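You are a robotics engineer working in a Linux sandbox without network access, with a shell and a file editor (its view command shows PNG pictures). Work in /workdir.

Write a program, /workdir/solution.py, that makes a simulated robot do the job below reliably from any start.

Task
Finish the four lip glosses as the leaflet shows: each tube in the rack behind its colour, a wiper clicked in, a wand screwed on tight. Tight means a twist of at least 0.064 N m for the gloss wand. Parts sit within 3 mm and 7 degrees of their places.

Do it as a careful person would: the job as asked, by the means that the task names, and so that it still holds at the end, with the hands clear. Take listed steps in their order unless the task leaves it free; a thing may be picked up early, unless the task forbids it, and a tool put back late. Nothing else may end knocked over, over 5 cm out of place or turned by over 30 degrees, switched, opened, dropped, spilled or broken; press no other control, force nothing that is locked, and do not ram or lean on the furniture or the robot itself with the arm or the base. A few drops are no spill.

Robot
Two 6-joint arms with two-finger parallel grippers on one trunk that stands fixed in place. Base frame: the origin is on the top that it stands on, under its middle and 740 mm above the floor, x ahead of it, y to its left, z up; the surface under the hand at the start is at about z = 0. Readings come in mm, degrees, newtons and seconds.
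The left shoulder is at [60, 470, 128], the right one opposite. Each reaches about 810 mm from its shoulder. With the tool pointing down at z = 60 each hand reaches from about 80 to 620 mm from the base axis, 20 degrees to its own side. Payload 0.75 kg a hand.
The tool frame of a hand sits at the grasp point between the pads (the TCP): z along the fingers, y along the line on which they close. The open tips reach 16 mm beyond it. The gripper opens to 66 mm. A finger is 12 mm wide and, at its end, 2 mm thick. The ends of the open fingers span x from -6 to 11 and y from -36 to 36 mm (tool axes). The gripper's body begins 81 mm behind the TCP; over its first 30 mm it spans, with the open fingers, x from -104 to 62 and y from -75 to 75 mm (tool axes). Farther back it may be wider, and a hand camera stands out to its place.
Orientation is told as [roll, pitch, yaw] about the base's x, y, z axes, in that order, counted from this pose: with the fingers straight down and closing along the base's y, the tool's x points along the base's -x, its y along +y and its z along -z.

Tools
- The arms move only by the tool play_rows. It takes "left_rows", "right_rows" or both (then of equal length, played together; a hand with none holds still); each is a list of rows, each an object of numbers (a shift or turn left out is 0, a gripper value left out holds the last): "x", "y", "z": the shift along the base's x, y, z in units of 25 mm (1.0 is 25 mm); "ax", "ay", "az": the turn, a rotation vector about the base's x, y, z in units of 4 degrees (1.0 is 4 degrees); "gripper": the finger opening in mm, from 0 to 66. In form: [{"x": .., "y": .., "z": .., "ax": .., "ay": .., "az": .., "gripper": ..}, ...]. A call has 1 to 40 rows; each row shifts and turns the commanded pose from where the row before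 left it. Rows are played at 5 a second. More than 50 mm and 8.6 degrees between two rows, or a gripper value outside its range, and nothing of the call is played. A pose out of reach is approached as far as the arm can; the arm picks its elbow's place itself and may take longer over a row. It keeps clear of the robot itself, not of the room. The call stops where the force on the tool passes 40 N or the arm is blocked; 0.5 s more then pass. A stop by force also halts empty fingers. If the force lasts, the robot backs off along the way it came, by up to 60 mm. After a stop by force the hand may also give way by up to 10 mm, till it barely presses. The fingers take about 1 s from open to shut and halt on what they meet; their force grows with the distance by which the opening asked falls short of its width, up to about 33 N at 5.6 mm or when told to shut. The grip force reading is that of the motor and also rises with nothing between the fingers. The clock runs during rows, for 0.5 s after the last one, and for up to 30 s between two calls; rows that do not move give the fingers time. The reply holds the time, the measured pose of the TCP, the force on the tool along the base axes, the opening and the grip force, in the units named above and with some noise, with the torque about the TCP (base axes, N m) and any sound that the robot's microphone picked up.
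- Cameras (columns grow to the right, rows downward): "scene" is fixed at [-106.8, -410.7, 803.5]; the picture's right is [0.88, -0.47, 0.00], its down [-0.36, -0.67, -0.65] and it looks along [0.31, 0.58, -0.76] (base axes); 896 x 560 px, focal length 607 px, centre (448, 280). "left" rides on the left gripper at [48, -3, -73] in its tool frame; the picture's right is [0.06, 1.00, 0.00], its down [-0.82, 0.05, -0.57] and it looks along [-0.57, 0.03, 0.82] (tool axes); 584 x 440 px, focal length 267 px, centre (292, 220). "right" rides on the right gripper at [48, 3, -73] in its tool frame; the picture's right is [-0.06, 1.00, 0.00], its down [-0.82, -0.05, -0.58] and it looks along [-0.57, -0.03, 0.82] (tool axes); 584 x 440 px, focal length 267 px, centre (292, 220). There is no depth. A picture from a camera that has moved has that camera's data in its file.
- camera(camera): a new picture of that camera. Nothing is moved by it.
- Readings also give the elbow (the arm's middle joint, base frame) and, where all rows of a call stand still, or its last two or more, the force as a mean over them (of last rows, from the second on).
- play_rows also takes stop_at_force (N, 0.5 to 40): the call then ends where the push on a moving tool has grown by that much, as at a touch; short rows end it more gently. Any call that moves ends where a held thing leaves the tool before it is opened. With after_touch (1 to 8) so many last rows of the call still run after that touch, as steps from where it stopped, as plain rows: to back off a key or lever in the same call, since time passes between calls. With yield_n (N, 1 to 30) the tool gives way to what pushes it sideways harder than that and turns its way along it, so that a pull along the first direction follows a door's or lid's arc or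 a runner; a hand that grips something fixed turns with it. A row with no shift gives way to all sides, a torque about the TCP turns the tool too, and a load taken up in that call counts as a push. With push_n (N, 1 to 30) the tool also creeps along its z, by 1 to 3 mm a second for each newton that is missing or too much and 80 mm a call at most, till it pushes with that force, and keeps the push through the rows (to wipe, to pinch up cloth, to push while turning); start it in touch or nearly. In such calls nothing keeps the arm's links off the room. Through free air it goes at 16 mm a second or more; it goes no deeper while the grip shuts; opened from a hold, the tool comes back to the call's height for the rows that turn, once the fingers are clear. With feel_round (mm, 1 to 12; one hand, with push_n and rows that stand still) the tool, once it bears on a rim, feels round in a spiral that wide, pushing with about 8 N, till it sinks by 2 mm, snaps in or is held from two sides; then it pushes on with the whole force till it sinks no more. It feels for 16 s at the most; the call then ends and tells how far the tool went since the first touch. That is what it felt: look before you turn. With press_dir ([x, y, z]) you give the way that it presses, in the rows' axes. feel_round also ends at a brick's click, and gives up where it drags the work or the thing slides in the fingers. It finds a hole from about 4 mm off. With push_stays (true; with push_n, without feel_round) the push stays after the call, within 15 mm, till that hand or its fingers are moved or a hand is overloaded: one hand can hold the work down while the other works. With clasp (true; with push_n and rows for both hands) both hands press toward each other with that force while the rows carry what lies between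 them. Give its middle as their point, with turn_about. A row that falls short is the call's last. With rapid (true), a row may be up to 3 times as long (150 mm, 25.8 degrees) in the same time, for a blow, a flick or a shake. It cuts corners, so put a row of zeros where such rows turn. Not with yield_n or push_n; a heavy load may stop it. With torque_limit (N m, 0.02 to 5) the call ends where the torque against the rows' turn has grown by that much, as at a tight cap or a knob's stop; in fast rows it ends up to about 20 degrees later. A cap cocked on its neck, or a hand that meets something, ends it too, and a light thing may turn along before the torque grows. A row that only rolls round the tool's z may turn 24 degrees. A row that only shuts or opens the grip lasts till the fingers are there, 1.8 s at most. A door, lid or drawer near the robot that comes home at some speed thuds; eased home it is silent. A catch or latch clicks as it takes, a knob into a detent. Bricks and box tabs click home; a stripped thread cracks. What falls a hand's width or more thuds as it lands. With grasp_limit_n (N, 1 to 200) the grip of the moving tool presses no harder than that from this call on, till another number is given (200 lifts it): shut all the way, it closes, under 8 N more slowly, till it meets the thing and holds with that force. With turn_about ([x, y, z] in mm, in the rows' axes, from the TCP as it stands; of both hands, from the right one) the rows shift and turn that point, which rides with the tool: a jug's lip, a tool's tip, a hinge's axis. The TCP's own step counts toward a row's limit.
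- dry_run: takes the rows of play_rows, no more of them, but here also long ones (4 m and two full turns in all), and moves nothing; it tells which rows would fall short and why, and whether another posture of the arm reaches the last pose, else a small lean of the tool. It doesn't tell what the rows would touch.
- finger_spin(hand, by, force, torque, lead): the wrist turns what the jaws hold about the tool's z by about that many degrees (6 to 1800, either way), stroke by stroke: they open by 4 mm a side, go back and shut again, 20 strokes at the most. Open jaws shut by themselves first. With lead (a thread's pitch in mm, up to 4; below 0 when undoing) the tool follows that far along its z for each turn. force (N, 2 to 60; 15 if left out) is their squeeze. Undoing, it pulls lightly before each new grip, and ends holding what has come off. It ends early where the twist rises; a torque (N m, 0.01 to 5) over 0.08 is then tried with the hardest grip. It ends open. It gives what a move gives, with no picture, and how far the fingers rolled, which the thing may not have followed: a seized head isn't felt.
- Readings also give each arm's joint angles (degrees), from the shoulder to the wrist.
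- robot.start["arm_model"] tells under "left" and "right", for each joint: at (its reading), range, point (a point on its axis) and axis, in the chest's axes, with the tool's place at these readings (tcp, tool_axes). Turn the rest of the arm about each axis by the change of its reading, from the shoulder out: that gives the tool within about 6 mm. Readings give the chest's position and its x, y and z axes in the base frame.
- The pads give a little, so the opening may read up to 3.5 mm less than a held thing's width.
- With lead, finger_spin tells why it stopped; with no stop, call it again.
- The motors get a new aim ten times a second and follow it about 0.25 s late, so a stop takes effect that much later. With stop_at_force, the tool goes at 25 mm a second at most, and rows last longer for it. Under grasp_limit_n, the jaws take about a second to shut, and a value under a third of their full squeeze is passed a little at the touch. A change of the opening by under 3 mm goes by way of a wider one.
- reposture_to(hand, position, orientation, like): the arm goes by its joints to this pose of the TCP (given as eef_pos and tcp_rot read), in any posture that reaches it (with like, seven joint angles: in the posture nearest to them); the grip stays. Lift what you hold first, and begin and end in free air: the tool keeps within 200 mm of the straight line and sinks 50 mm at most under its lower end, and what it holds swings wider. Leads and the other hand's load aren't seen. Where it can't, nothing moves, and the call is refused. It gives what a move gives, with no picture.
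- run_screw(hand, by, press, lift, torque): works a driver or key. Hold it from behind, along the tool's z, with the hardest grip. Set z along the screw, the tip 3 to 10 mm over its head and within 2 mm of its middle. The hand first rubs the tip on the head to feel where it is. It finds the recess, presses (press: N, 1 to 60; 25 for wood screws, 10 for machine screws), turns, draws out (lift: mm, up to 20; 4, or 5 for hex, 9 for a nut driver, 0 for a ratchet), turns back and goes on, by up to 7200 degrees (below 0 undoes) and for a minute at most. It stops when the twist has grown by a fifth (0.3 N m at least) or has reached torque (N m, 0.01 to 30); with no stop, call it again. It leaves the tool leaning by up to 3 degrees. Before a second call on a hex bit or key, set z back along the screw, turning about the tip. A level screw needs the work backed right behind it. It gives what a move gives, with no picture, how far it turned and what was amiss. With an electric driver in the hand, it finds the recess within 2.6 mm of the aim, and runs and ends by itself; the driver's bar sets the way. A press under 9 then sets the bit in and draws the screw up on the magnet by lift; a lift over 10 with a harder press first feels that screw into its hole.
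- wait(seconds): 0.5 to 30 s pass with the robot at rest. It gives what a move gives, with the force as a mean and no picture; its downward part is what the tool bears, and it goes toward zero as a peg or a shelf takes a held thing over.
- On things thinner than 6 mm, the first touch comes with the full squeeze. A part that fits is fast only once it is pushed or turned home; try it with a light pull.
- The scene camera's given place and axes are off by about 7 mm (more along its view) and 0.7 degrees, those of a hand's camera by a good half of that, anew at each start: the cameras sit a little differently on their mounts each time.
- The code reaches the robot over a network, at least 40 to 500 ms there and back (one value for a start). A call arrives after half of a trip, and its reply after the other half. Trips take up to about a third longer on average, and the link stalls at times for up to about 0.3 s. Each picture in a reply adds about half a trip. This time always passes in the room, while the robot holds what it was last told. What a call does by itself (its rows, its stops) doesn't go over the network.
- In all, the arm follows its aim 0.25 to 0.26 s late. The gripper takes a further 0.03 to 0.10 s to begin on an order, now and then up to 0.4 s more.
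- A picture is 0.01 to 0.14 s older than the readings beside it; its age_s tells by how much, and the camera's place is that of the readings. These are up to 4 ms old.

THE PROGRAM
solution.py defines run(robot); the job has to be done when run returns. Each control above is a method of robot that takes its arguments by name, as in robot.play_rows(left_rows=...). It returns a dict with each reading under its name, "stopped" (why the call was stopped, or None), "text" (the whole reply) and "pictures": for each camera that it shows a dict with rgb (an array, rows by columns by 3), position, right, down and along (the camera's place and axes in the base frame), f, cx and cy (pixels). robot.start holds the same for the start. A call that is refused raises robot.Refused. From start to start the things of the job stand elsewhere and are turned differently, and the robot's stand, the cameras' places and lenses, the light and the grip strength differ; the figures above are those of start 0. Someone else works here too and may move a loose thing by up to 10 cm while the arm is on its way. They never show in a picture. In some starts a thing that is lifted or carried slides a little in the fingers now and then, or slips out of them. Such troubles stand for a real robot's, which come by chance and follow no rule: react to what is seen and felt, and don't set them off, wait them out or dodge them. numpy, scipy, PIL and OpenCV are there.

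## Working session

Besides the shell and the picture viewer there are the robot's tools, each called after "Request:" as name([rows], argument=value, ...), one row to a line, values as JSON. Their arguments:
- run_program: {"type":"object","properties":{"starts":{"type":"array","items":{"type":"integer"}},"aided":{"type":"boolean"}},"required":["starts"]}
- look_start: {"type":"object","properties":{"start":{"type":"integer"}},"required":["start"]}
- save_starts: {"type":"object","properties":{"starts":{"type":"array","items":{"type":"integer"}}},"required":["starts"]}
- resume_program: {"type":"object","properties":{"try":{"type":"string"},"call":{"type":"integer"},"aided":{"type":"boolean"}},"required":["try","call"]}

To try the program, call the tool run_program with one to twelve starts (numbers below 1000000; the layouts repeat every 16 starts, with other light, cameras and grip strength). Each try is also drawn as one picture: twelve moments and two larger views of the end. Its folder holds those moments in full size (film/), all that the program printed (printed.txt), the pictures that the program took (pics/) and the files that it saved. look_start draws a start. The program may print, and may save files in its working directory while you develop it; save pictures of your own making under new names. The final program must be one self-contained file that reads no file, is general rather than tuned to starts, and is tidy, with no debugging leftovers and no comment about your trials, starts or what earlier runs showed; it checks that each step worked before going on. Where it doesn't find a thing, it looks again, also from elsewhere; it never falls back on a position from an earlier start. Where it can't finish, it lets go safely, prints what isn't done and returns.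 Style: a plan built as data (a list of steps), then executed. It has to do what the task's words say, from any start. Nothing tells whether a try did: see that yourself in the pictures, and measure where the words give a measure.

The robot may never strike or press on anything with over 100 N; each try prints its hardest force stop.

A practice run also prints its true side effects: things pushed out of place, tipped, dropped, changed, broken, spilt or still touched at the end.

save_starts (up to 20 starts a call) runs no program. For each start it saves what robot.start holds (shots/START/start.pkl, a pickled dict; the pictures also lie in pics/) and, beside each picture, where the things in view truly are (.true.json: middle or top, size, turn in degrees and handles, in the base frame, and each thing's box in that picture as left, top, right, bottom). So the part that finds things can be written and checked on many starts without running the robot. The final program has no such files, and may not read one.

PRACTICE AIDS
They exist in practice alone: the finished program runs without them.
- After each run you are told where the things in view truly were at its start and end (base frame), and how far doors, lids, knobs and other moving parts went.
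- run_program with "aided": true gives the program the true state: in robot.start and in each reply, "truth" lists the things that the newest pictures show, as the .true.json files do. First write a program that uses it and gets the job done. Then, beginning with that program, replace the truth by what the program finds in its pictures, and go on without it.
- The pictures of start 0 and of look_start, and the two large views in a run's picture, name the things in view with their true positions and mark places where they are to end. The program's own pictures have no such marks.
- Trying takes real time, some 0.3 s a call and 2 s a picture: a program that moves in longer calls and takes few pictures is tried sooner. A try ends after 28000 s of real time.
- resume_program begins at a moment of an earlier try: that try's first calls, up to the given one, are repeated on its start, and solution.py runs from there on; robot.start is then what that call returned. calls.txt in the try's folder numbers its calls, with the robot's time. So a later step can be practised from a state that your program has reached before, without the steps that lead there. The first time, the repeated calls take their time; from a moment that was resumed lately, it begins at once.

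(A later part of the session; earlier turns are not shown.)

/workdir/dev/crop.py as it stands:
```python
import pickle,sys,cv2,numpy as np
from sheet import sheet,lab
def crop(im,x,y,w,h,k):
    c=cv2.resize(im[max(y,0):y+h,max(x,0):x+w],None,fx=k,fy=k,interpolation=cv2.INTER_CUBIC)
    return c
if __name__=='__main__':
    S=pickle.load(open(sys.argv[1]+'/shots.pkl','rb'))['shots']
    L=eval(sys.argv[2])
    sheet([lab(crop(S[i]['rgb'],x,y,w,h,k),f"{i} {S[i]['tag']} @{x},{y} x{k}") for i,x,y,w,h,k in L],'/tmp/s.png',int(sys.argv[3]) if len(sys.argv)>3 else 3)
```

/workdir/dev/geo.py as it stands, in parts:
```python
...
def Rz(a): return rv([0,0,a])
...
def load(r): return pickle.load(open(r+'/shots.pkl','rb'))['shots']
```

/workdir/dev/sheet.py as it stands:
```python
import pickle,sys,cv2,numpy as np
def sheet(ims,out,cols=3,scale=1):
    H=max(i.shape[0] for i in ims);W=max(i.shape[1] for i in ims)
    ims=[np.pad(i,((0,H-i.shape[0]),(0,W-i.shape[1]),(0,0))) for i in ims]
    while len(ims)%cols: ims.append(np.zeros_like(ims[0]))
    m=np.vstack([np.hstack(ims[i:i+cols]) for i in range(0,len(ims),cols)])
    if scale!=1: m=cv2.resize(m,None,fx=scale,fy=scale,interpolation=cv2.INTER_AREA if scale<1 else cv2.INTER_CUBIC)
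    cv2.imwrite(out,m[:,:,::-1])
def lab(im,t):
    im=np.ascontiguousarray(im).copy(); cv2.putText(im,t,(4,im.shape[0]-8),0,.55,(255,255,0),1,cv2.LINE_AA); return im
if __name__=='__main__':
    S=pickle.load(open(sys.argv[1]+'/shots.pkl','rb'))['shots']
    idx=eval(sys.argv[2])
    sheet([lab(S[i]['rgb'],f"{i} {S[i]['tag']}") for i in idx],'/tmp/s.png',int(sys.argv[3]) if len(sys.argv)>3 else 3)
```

View /tmp/s.png

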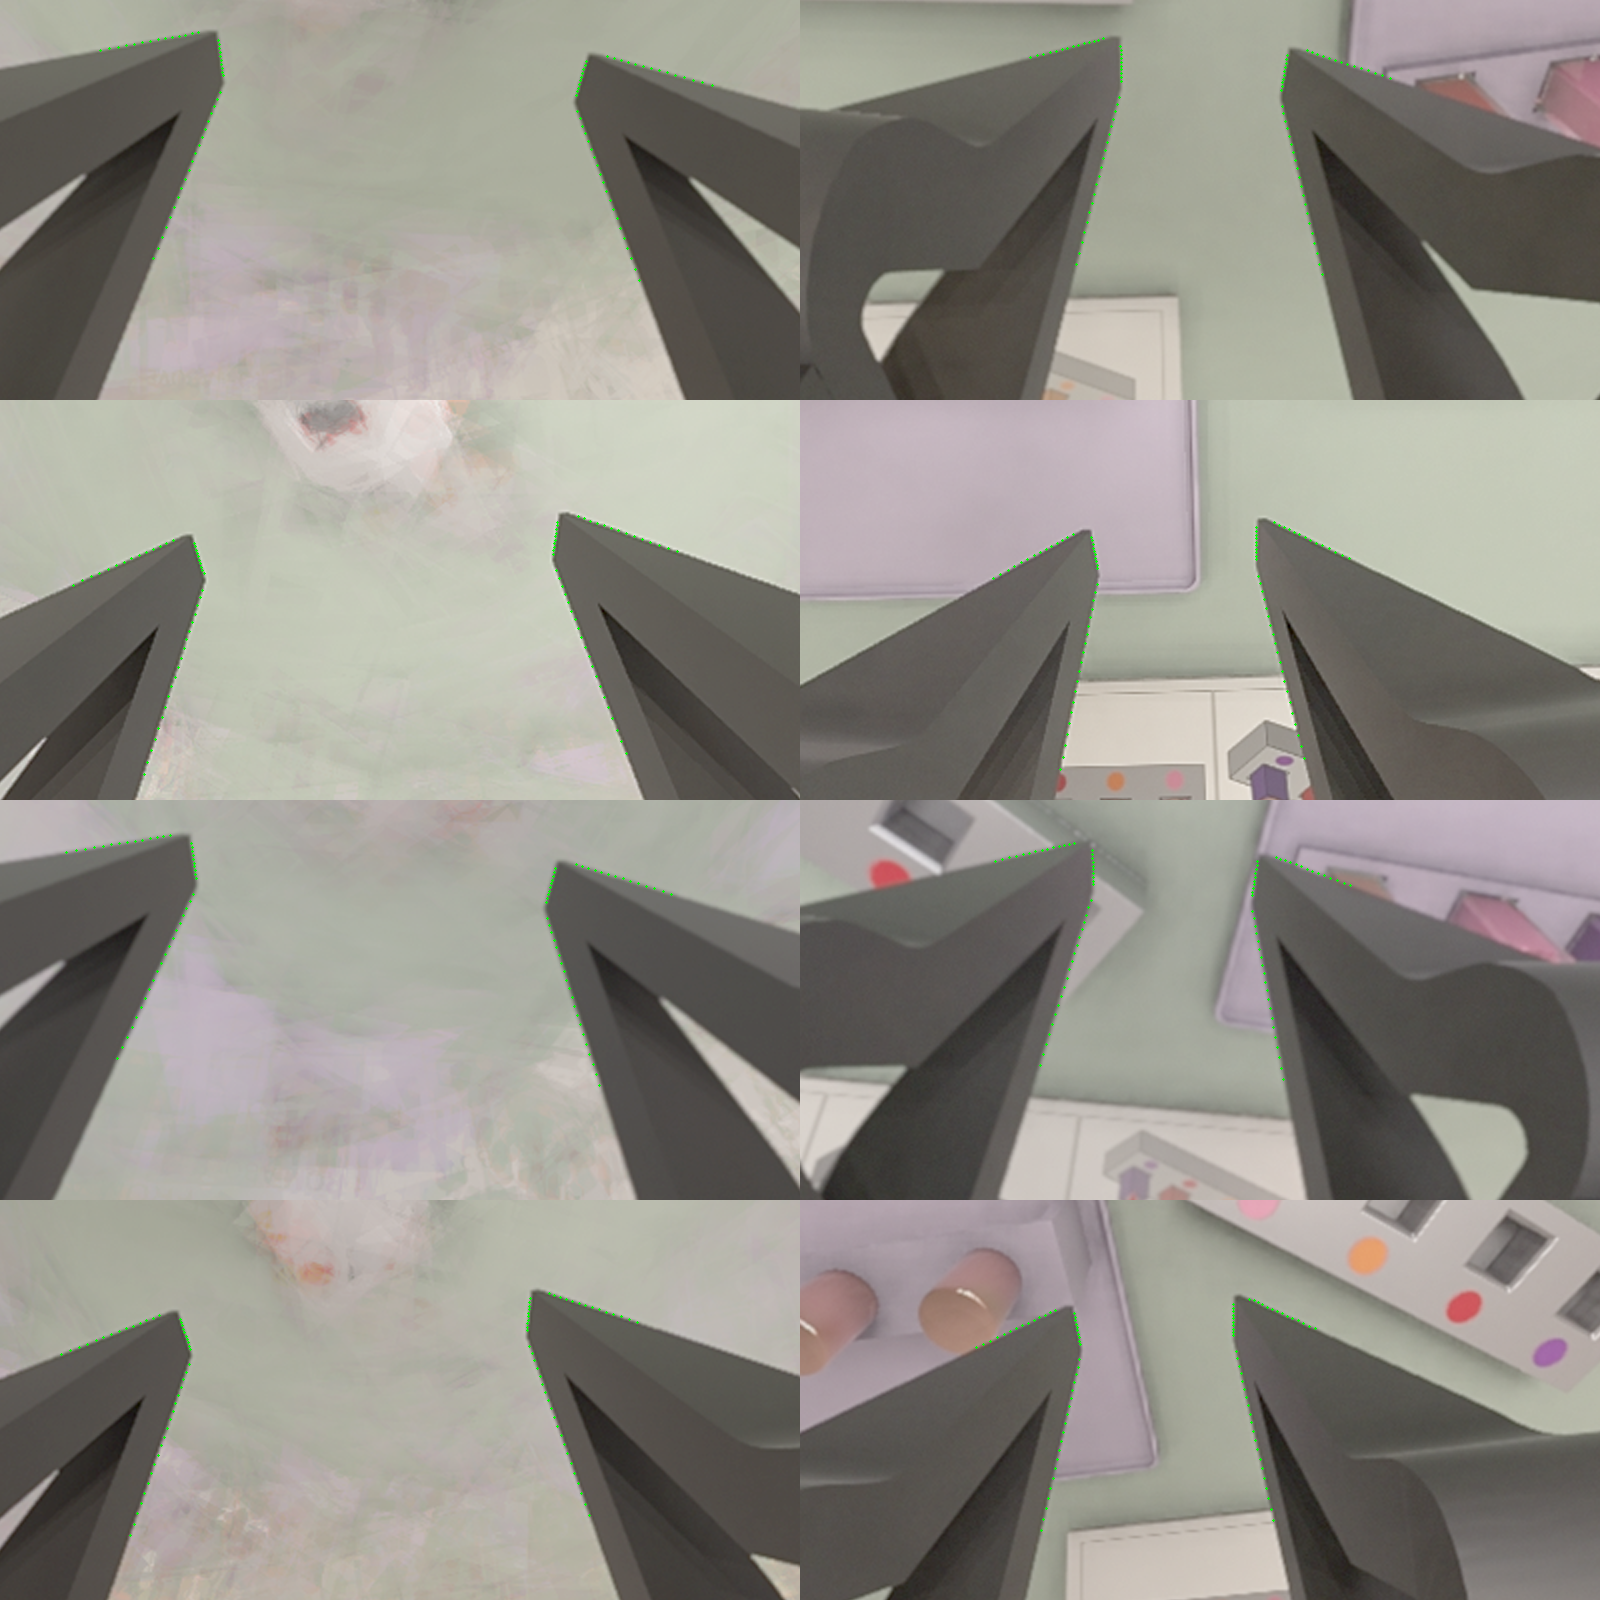

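```bash
cd /workdir/dev; cat > lay.py <<'E'
from geo import *
import json,glob
def truth(k):
    T={}
    for f in glob.glob(f'../shots/{k}/pics/*.true.json')+glob.glob(f'../shots/{k}/*.true.json'):
        d=json.load(open(f)); d=d if isinstance(d,list) else d.get('things',d)
        for t in d: T[t['name'],tuple(t['centre'])]=t
    return list(T.values())
if __name__=='__main__':
  ims=[]
  for k in range(16):
    im=np.full((330,480,3),255,'u1'); S=.42
    px=lambda p:(int(270-p[1]*S),int(320-p[0]*S))
    for t in truth(k):
        c=np.array(t['centre']);R=Rz(t.get('yaw',0));s=np.array(t['size'])/2
        P=[px(c+R@[a*s[0],b*s[1],0]) for a,b in((1,1),(1,-1),(-1,-1),(-1,1))]
        col=(200,0,0) if 'wand' in t['name'] and 'tray' not in t['name'] else (0,0,200) if 'wiper' in t['name'] else (0,0,0)
        cv2.polylines(im,[np.array(P)],True,col,1)
        if 'rack' in t['name']: cv2.circle(im,px(c+R@[-78,-18,0]),3,(255,0,200),-1)
        if 'leaf' in t['name']: print(k,t['centre'],t['size'],t.get('yaw'),t.get('tilt'))
        if ('wand' in t['name'] and 'tray' not in t['name'] and abs(c[2]-52)>2) or ('wiper' in t['name'] and abs(c[2]-21)>1): print('     ',{a:b for a,b in t.items() if a!='box'})
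    for y in(470,-470): cv2.circle(im,px((60,y)),int(590*S),(0,180,0),1)
    cv2.putText(im,str(k),(5,20),0,.7,(0,0,0),2); cv2.rectangle(im,(0,0),(479,329),(150,150,150))
    ims.append(im)
  sheet(ims,'/tmp/s.png',4)
E
python lay.py
```

```text
      {'name': 'gloss wand', 'centre': [270.0, -27.0, 39.0], 'size': [23.0, 23.0, 78.0], 'yaw': 114.0, 'tilt': 3, 'foot_top_z': [-1.0, 79.0]}
      {'name': 'gloss wand', 'centre': [269.0, -258.0, 18.0], 'size': [23.0, 23.0, 78.0], 'yaw': -99.0, 'tilt': 92, 'foot_top_z': [0.0, 35.0]}
0 [547.0, 160.0, 133.0] [420.0, 193.0, 265.0] -91.0 0
      {'name': 'white wiper', 'centre': [193.0, 414.0, 11.0], 'size': [14.0, 14.0, 12.0], 'yaw': -6.0, 'tilt': 72, 'foot_top_z': [3.0, 20.0]}
      {'name': 'gloss wand', 'centre': [159.0, -29.0, 12.0], 'size': [23.0, 23.0, 78.0], 'yaw': -86.0, 'tilt': 90, 'foot_top_z': [-4.0, 27.0]}
      {'name': 'white wiper', 'centre': [174.0, 253.0, 11.0], 'size': [14.0, 14.0, 12.0], 'yaw': -46.0, 'tilt': 0, 'foot_top_z': [5.0, 17.0]}
1 [522.0, 67.0, 133.0] [420.0, 193.0, 265.0] -89.0 0
2 [561.0, 13.0, 133.0] [420.0, 193.0, 265.0] -86.0 0
      {'name': 'gloss wand', 'centre': [322.0, -381.0, 12.0], 'size': [23.0, 23.0, 78.0], 'yaw': 92.0, 'tilt': 91, 'foot_top_z': [-2.0, 26.0]}
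3 [559.0, 17.0, 133.0] [420.0, 193.0, 265.0] -90.0 0
      {'name': 'gloss wand', 'centre': [294.0, -84.0, 17.0], 'size': [23.0, 23.0, 78.0], 'yaw': 121.0, 'tilt': 90, 'foot_top_z': [5.0, 28.0]}
4 [612.0, 117.0, 133.0] [420.0, 193.0, 265.0] -89.0 0
      {'name': 'gloss wand', 'centre': [336.0, -144.0, 12.0], 'size': [23.0, 23.0, 78.0], 'yaw': -8.0, 'tilt': 90, 'foot_top_z': [-1.0, 24.0]}
5 [600.0, -83.0, 133.0] [420.0, 193.0, 265.0] -92.0 0
      {'name': 'gloss wand', 'centre': [322.0, -303.0, 12.0], 'size': [23.0, 23.0, 78.0], 'yaw': 108.0, 'tilt': 91, 'foot_top_z': [-1.0, 25.0]}
6 [524.0, 97.0, 133.0] [420.0, 193.0, 265.0] -90.0 0
      {'name': 'white wiper', 'centre': [236.0, 410.0, 12.0], 'size': [14.0, 14.0, 12.0], 'yaw': 16.0, 'tilt': 78, 'foot_top_z': [0.0, 23.0]}
      {'name': 'gloss wand', 'centre': [255.0, -242.0, 17.0], 'size': [23.0, 23.0, 78.0], 'yaw': 88.0, 'tilt': 90, 'foot_top_z': [4.0, 29.0]}
7 [570.0, -86.0, 133.0] [420.0, 193.0, 265.0] -92.0 0
      {'name': 'white wiper', 'centre': [252.0, 296.0, 11.0], 'size': [14.0, 14.0, 12.0], 'yaw': 3.0, 'tilt': 0, 'foot_top_z': [5.0, 17.0]}
8 [557.0, 57.0, 133.0] [420.0, 193.0, 265.0] -94.0 0
      {'name': 'white wiper', 'centre': [218.0, 252.0, 11.0], 'size': [14.0, 14.0, 12.0], 'yaw': -114.0, 'tilt': 0, 'foot_top_z': [5.0, 17.0]}
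9 [548.0, -126.0, 133.0] [420.0, 193.0, 265.0] -90.0 0
      {'name': 'gloss wand', 'centre': [312.0, -84.0, 12.0], 'size': [23.0, 23.0, 78.0], 'yaw': -87.0, 'tilt': 91, 'foot_top_z': [-5.0, 28.0]}
10 [536.0, -100.0, 133.0] [420.0, 193.0, 265.0] -85.0 0
      {'name': 'white wiper', 'centre': [226.0, 360.0, 11.0], 'size': [14.0, 14.0, 12.0], 'yaw': -135.0, 'tilt': 0, 'foot_top_z': [5.0, 17.0]}
      {'name': 'gloss wand', 'centre': [223.0, -376.0, 12.0], 'size': [23.0, 23.0, 78.0], 'yaw': -77.0, 'tilt': 91, 'foot_top_z': [-3.0, 27.0]}
11 [562.0, 21.0, 133.0] [420.0, 193.0, 265.0] -89.0 0
      {'name': 'white wiper', 'centre': [233.0, 281.0, 12.0], 'size': [14.0, 14.0, 12.0], 'yaw': 19.0, 'tilt': 11, 'foot_top_z': [4.0, 19.0]}
12 [559.0, -73.0, 133.0] [420.0, 193.0, 265.0] -92.0 0
      {'name': 'gloss wand', 'centre': [296.0, -409.0, 12.0], 'size': [23.0, 23.0, 78.0], 'yaw': 70.0, 'tilt': 91, 'foot_top_z': [-5.0, 29.0]}
13 [535.0, 48.0, 133.0] [420.0, 193.0, 265.0] -89.0 0
      {'name': 'gloss wand', 'centre': [274.0, -369.0, 38.0], 'size': [23.0, 23.0, 78.0], 'yaw': 40.0, 'tilt': 11, 'foot_top_z': [-3.0, 80.0]}
14 [561.0, 9.0, 133.0] [420.0, 193.0, 265.0] -87.0 0
15 [564.0, -46.0, 133.0] [420.0, 193.0, 265.0] -93.0 0
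```

View /tmp/s.png

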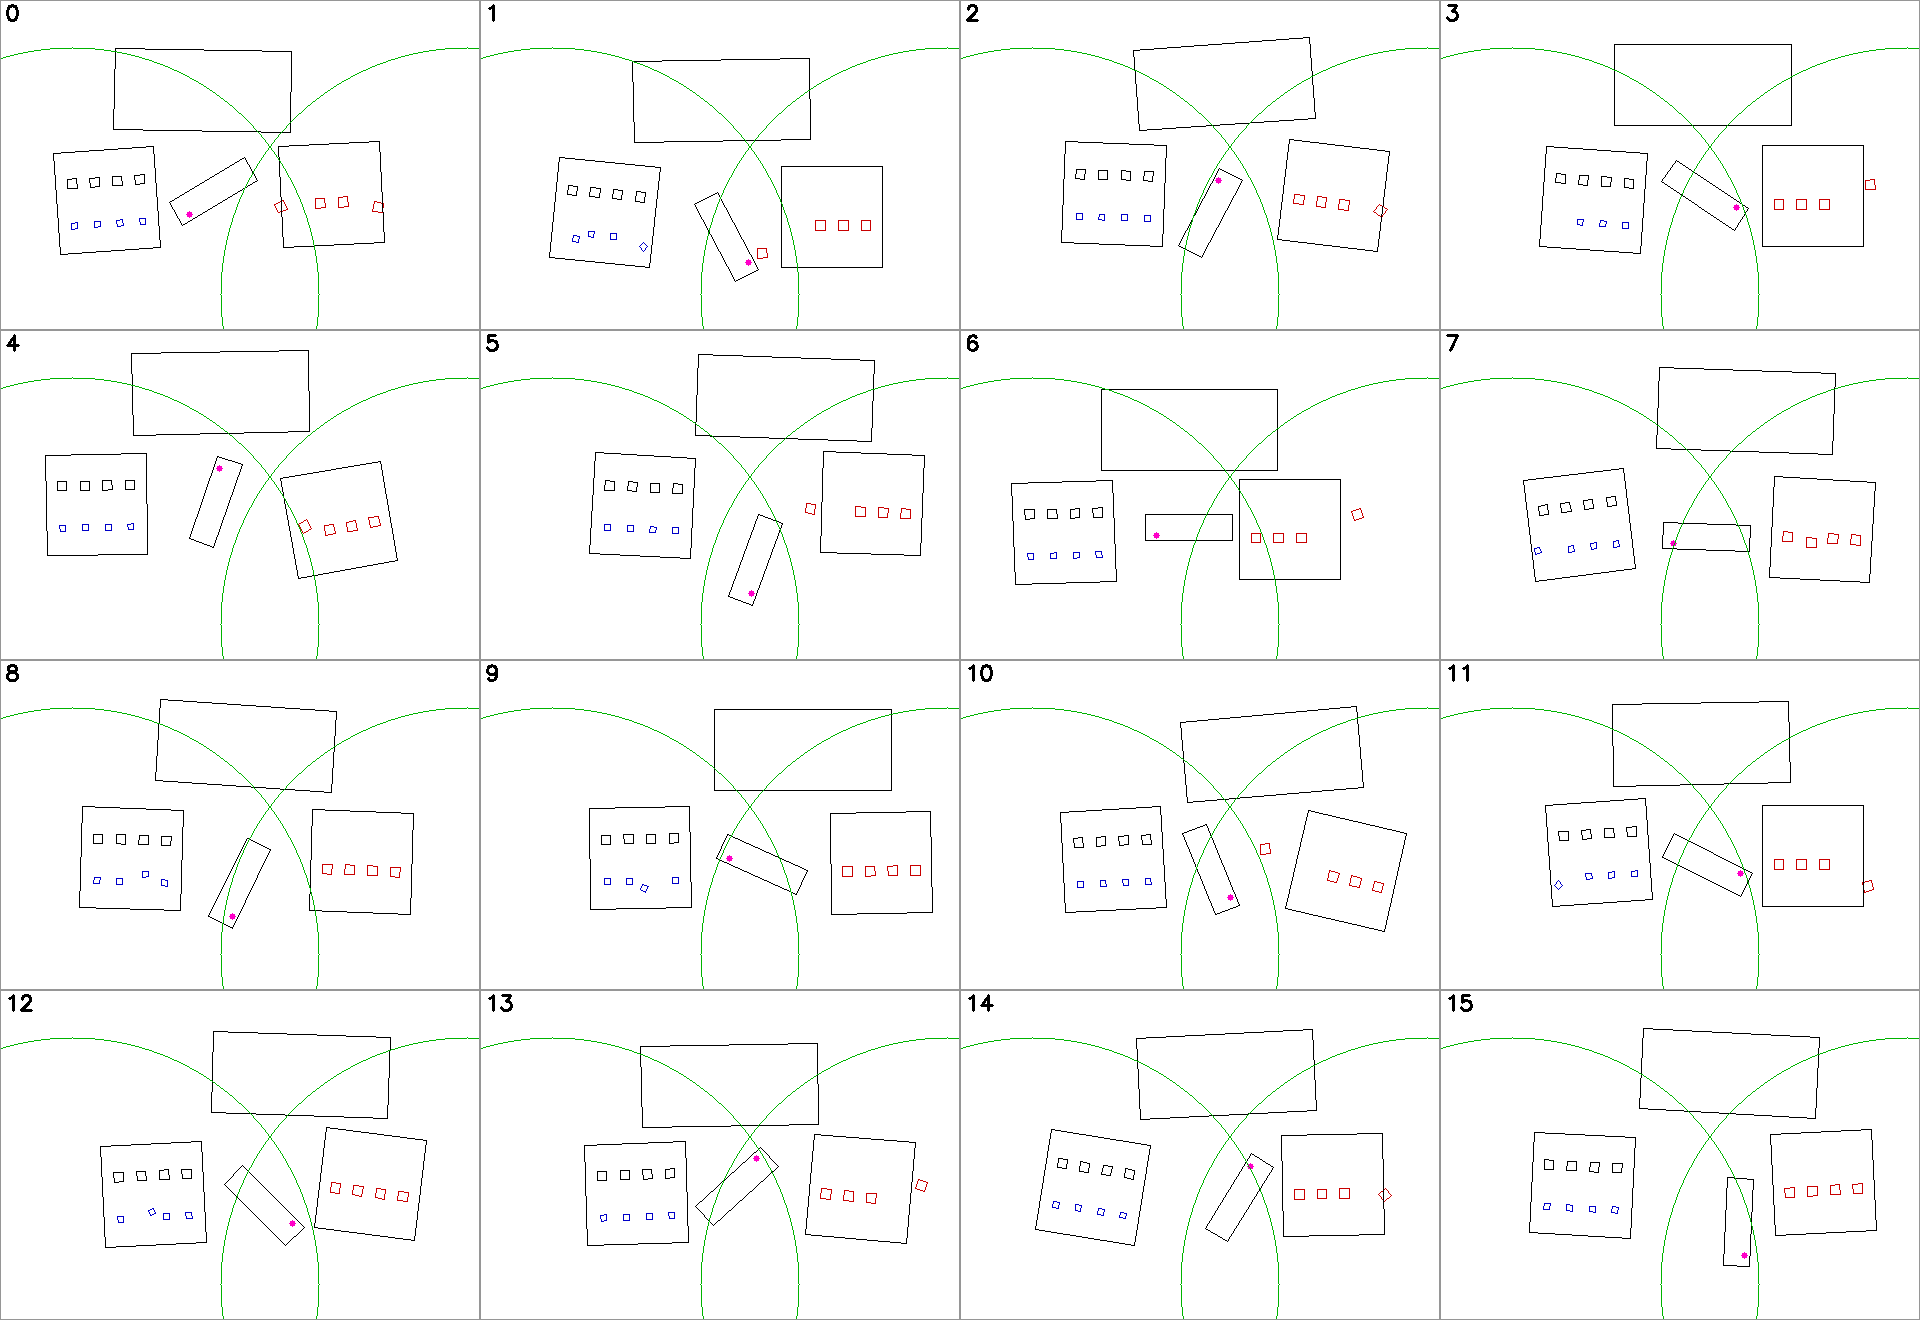

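```bash
cd /workdir/dev; df -h /workdir | tail -1; python -c "
from geo import *
ims=[]
for k in range(16):
    s=pickle.load(open(f'../shots/{k}/start.pkl','rb'))
    for h in('left','right'): ims.append(lab(s['pictures'][h]['rgb'][:260],f'{k} {h}'))
sheet(ims,'/tmp/s.png',4,.8)
"
```

```text
/dev/vda        252G  1.6G   80G   2% /
```

View /tmp/s.png

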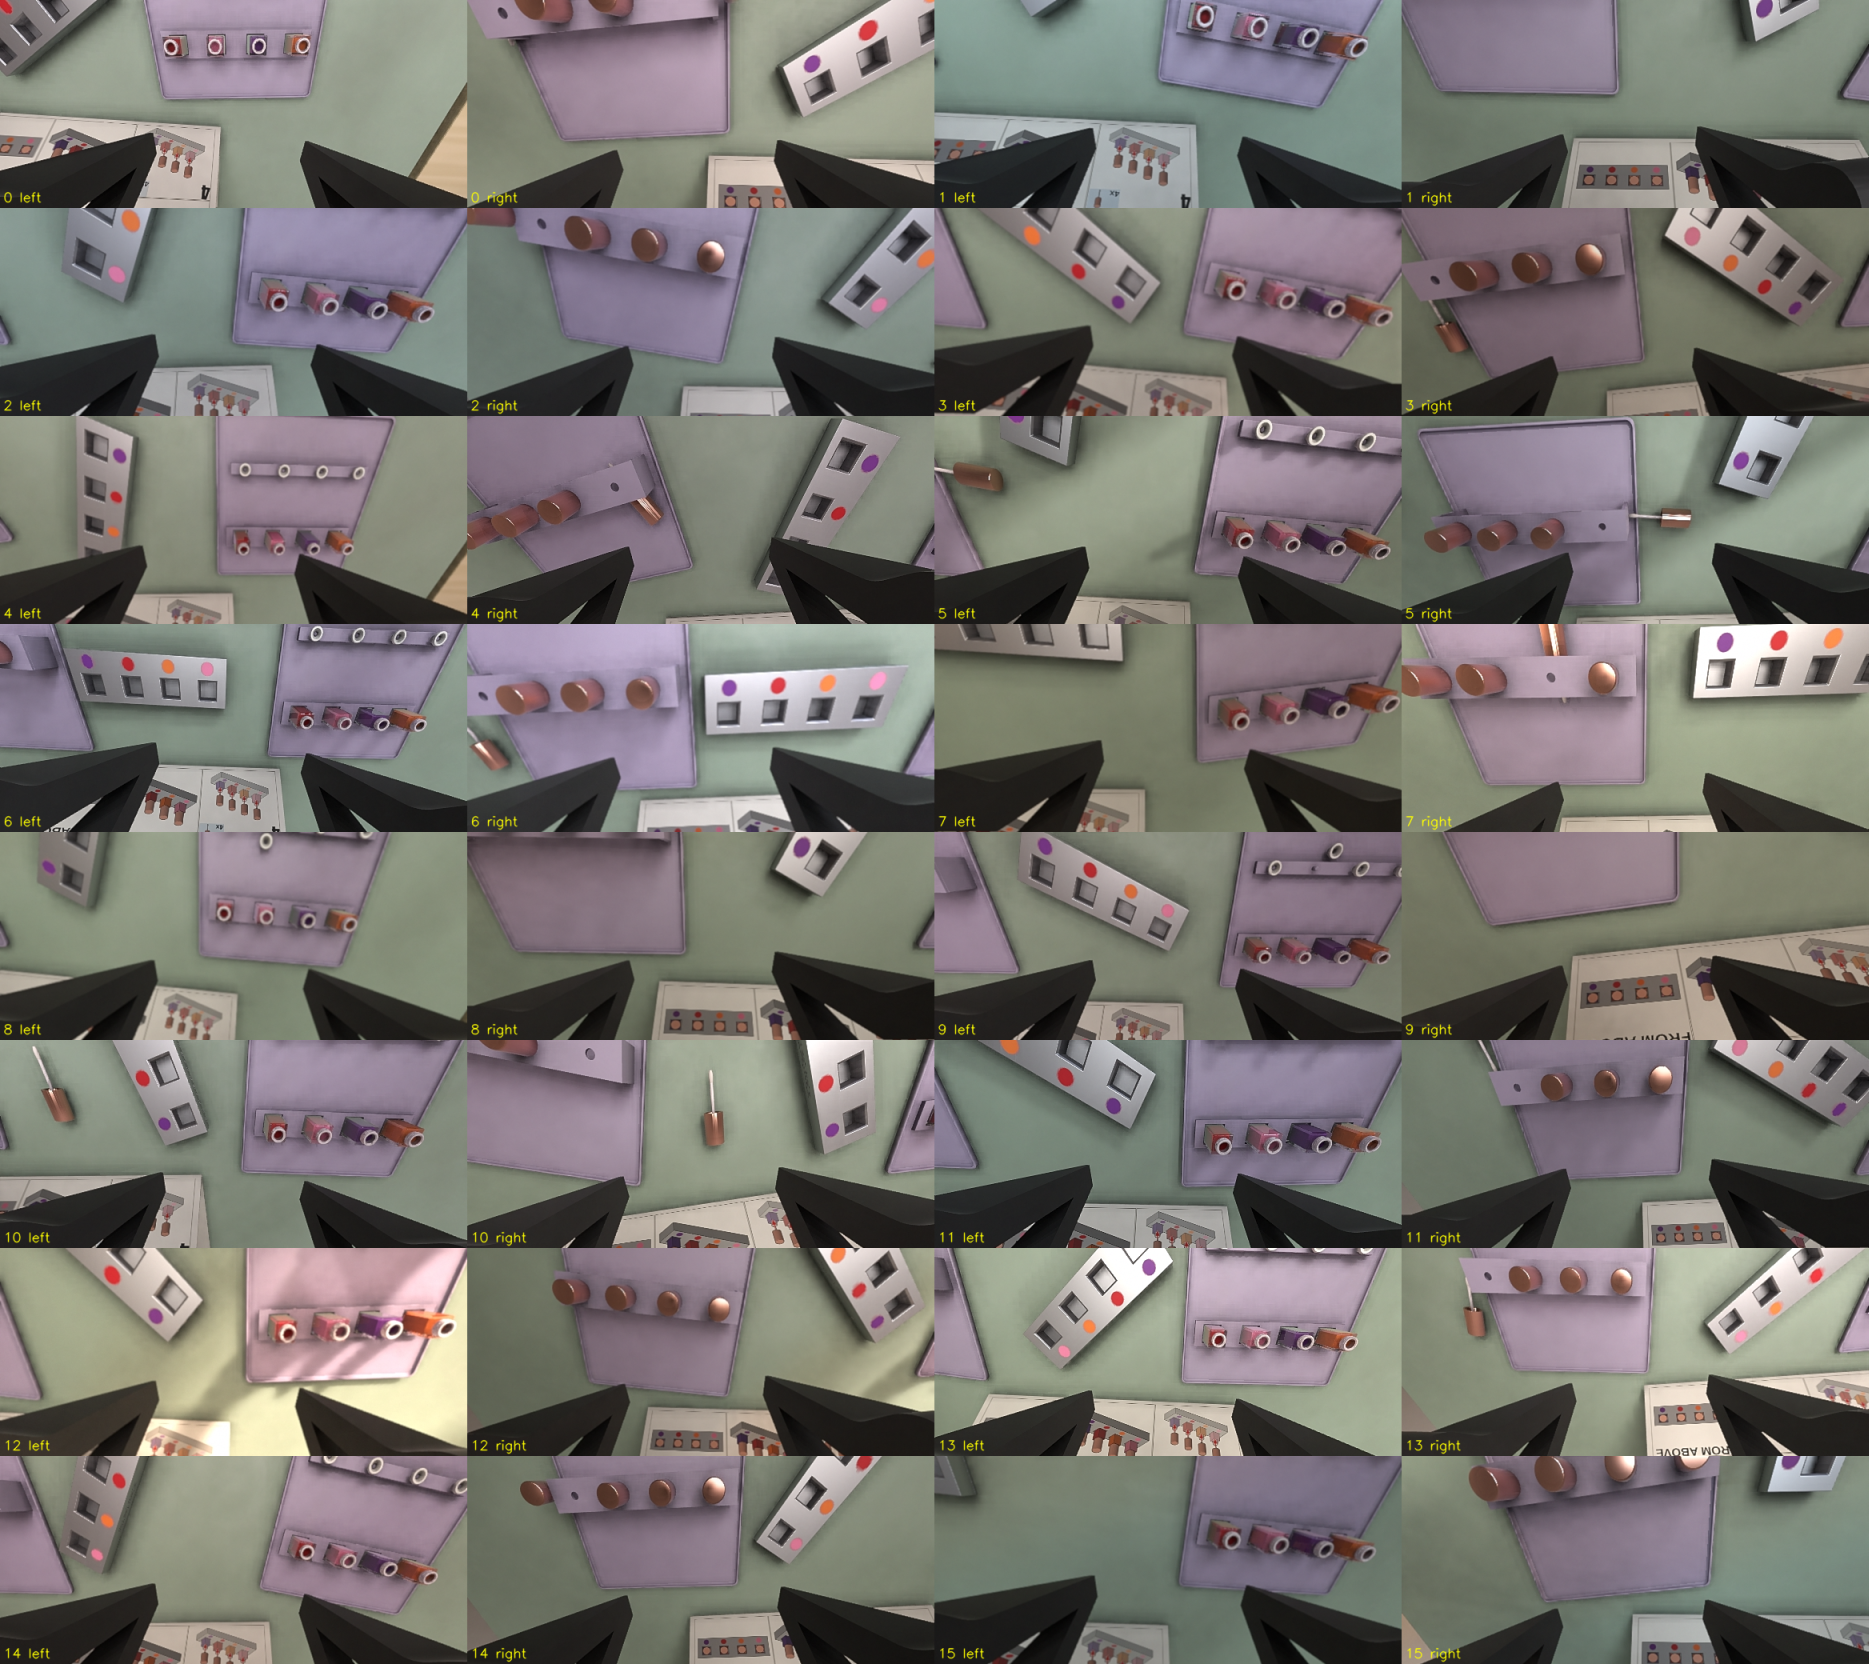

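```bash
cd /workdir/dev; python crop.py ../runs/004_start0 "[(3,220,90,120,120,5),(4,220,110,120,120,5),(5,170,190,120,120,5),(7,225,115,120,120,5),(7,480,110,120,120,5),(5,80,0,120,120,5),(18,265,100,120,120,5),(20,215,110,120,120,5),(19,340,130,170,170,3.5)]" 3
```

```text
(no output)
```

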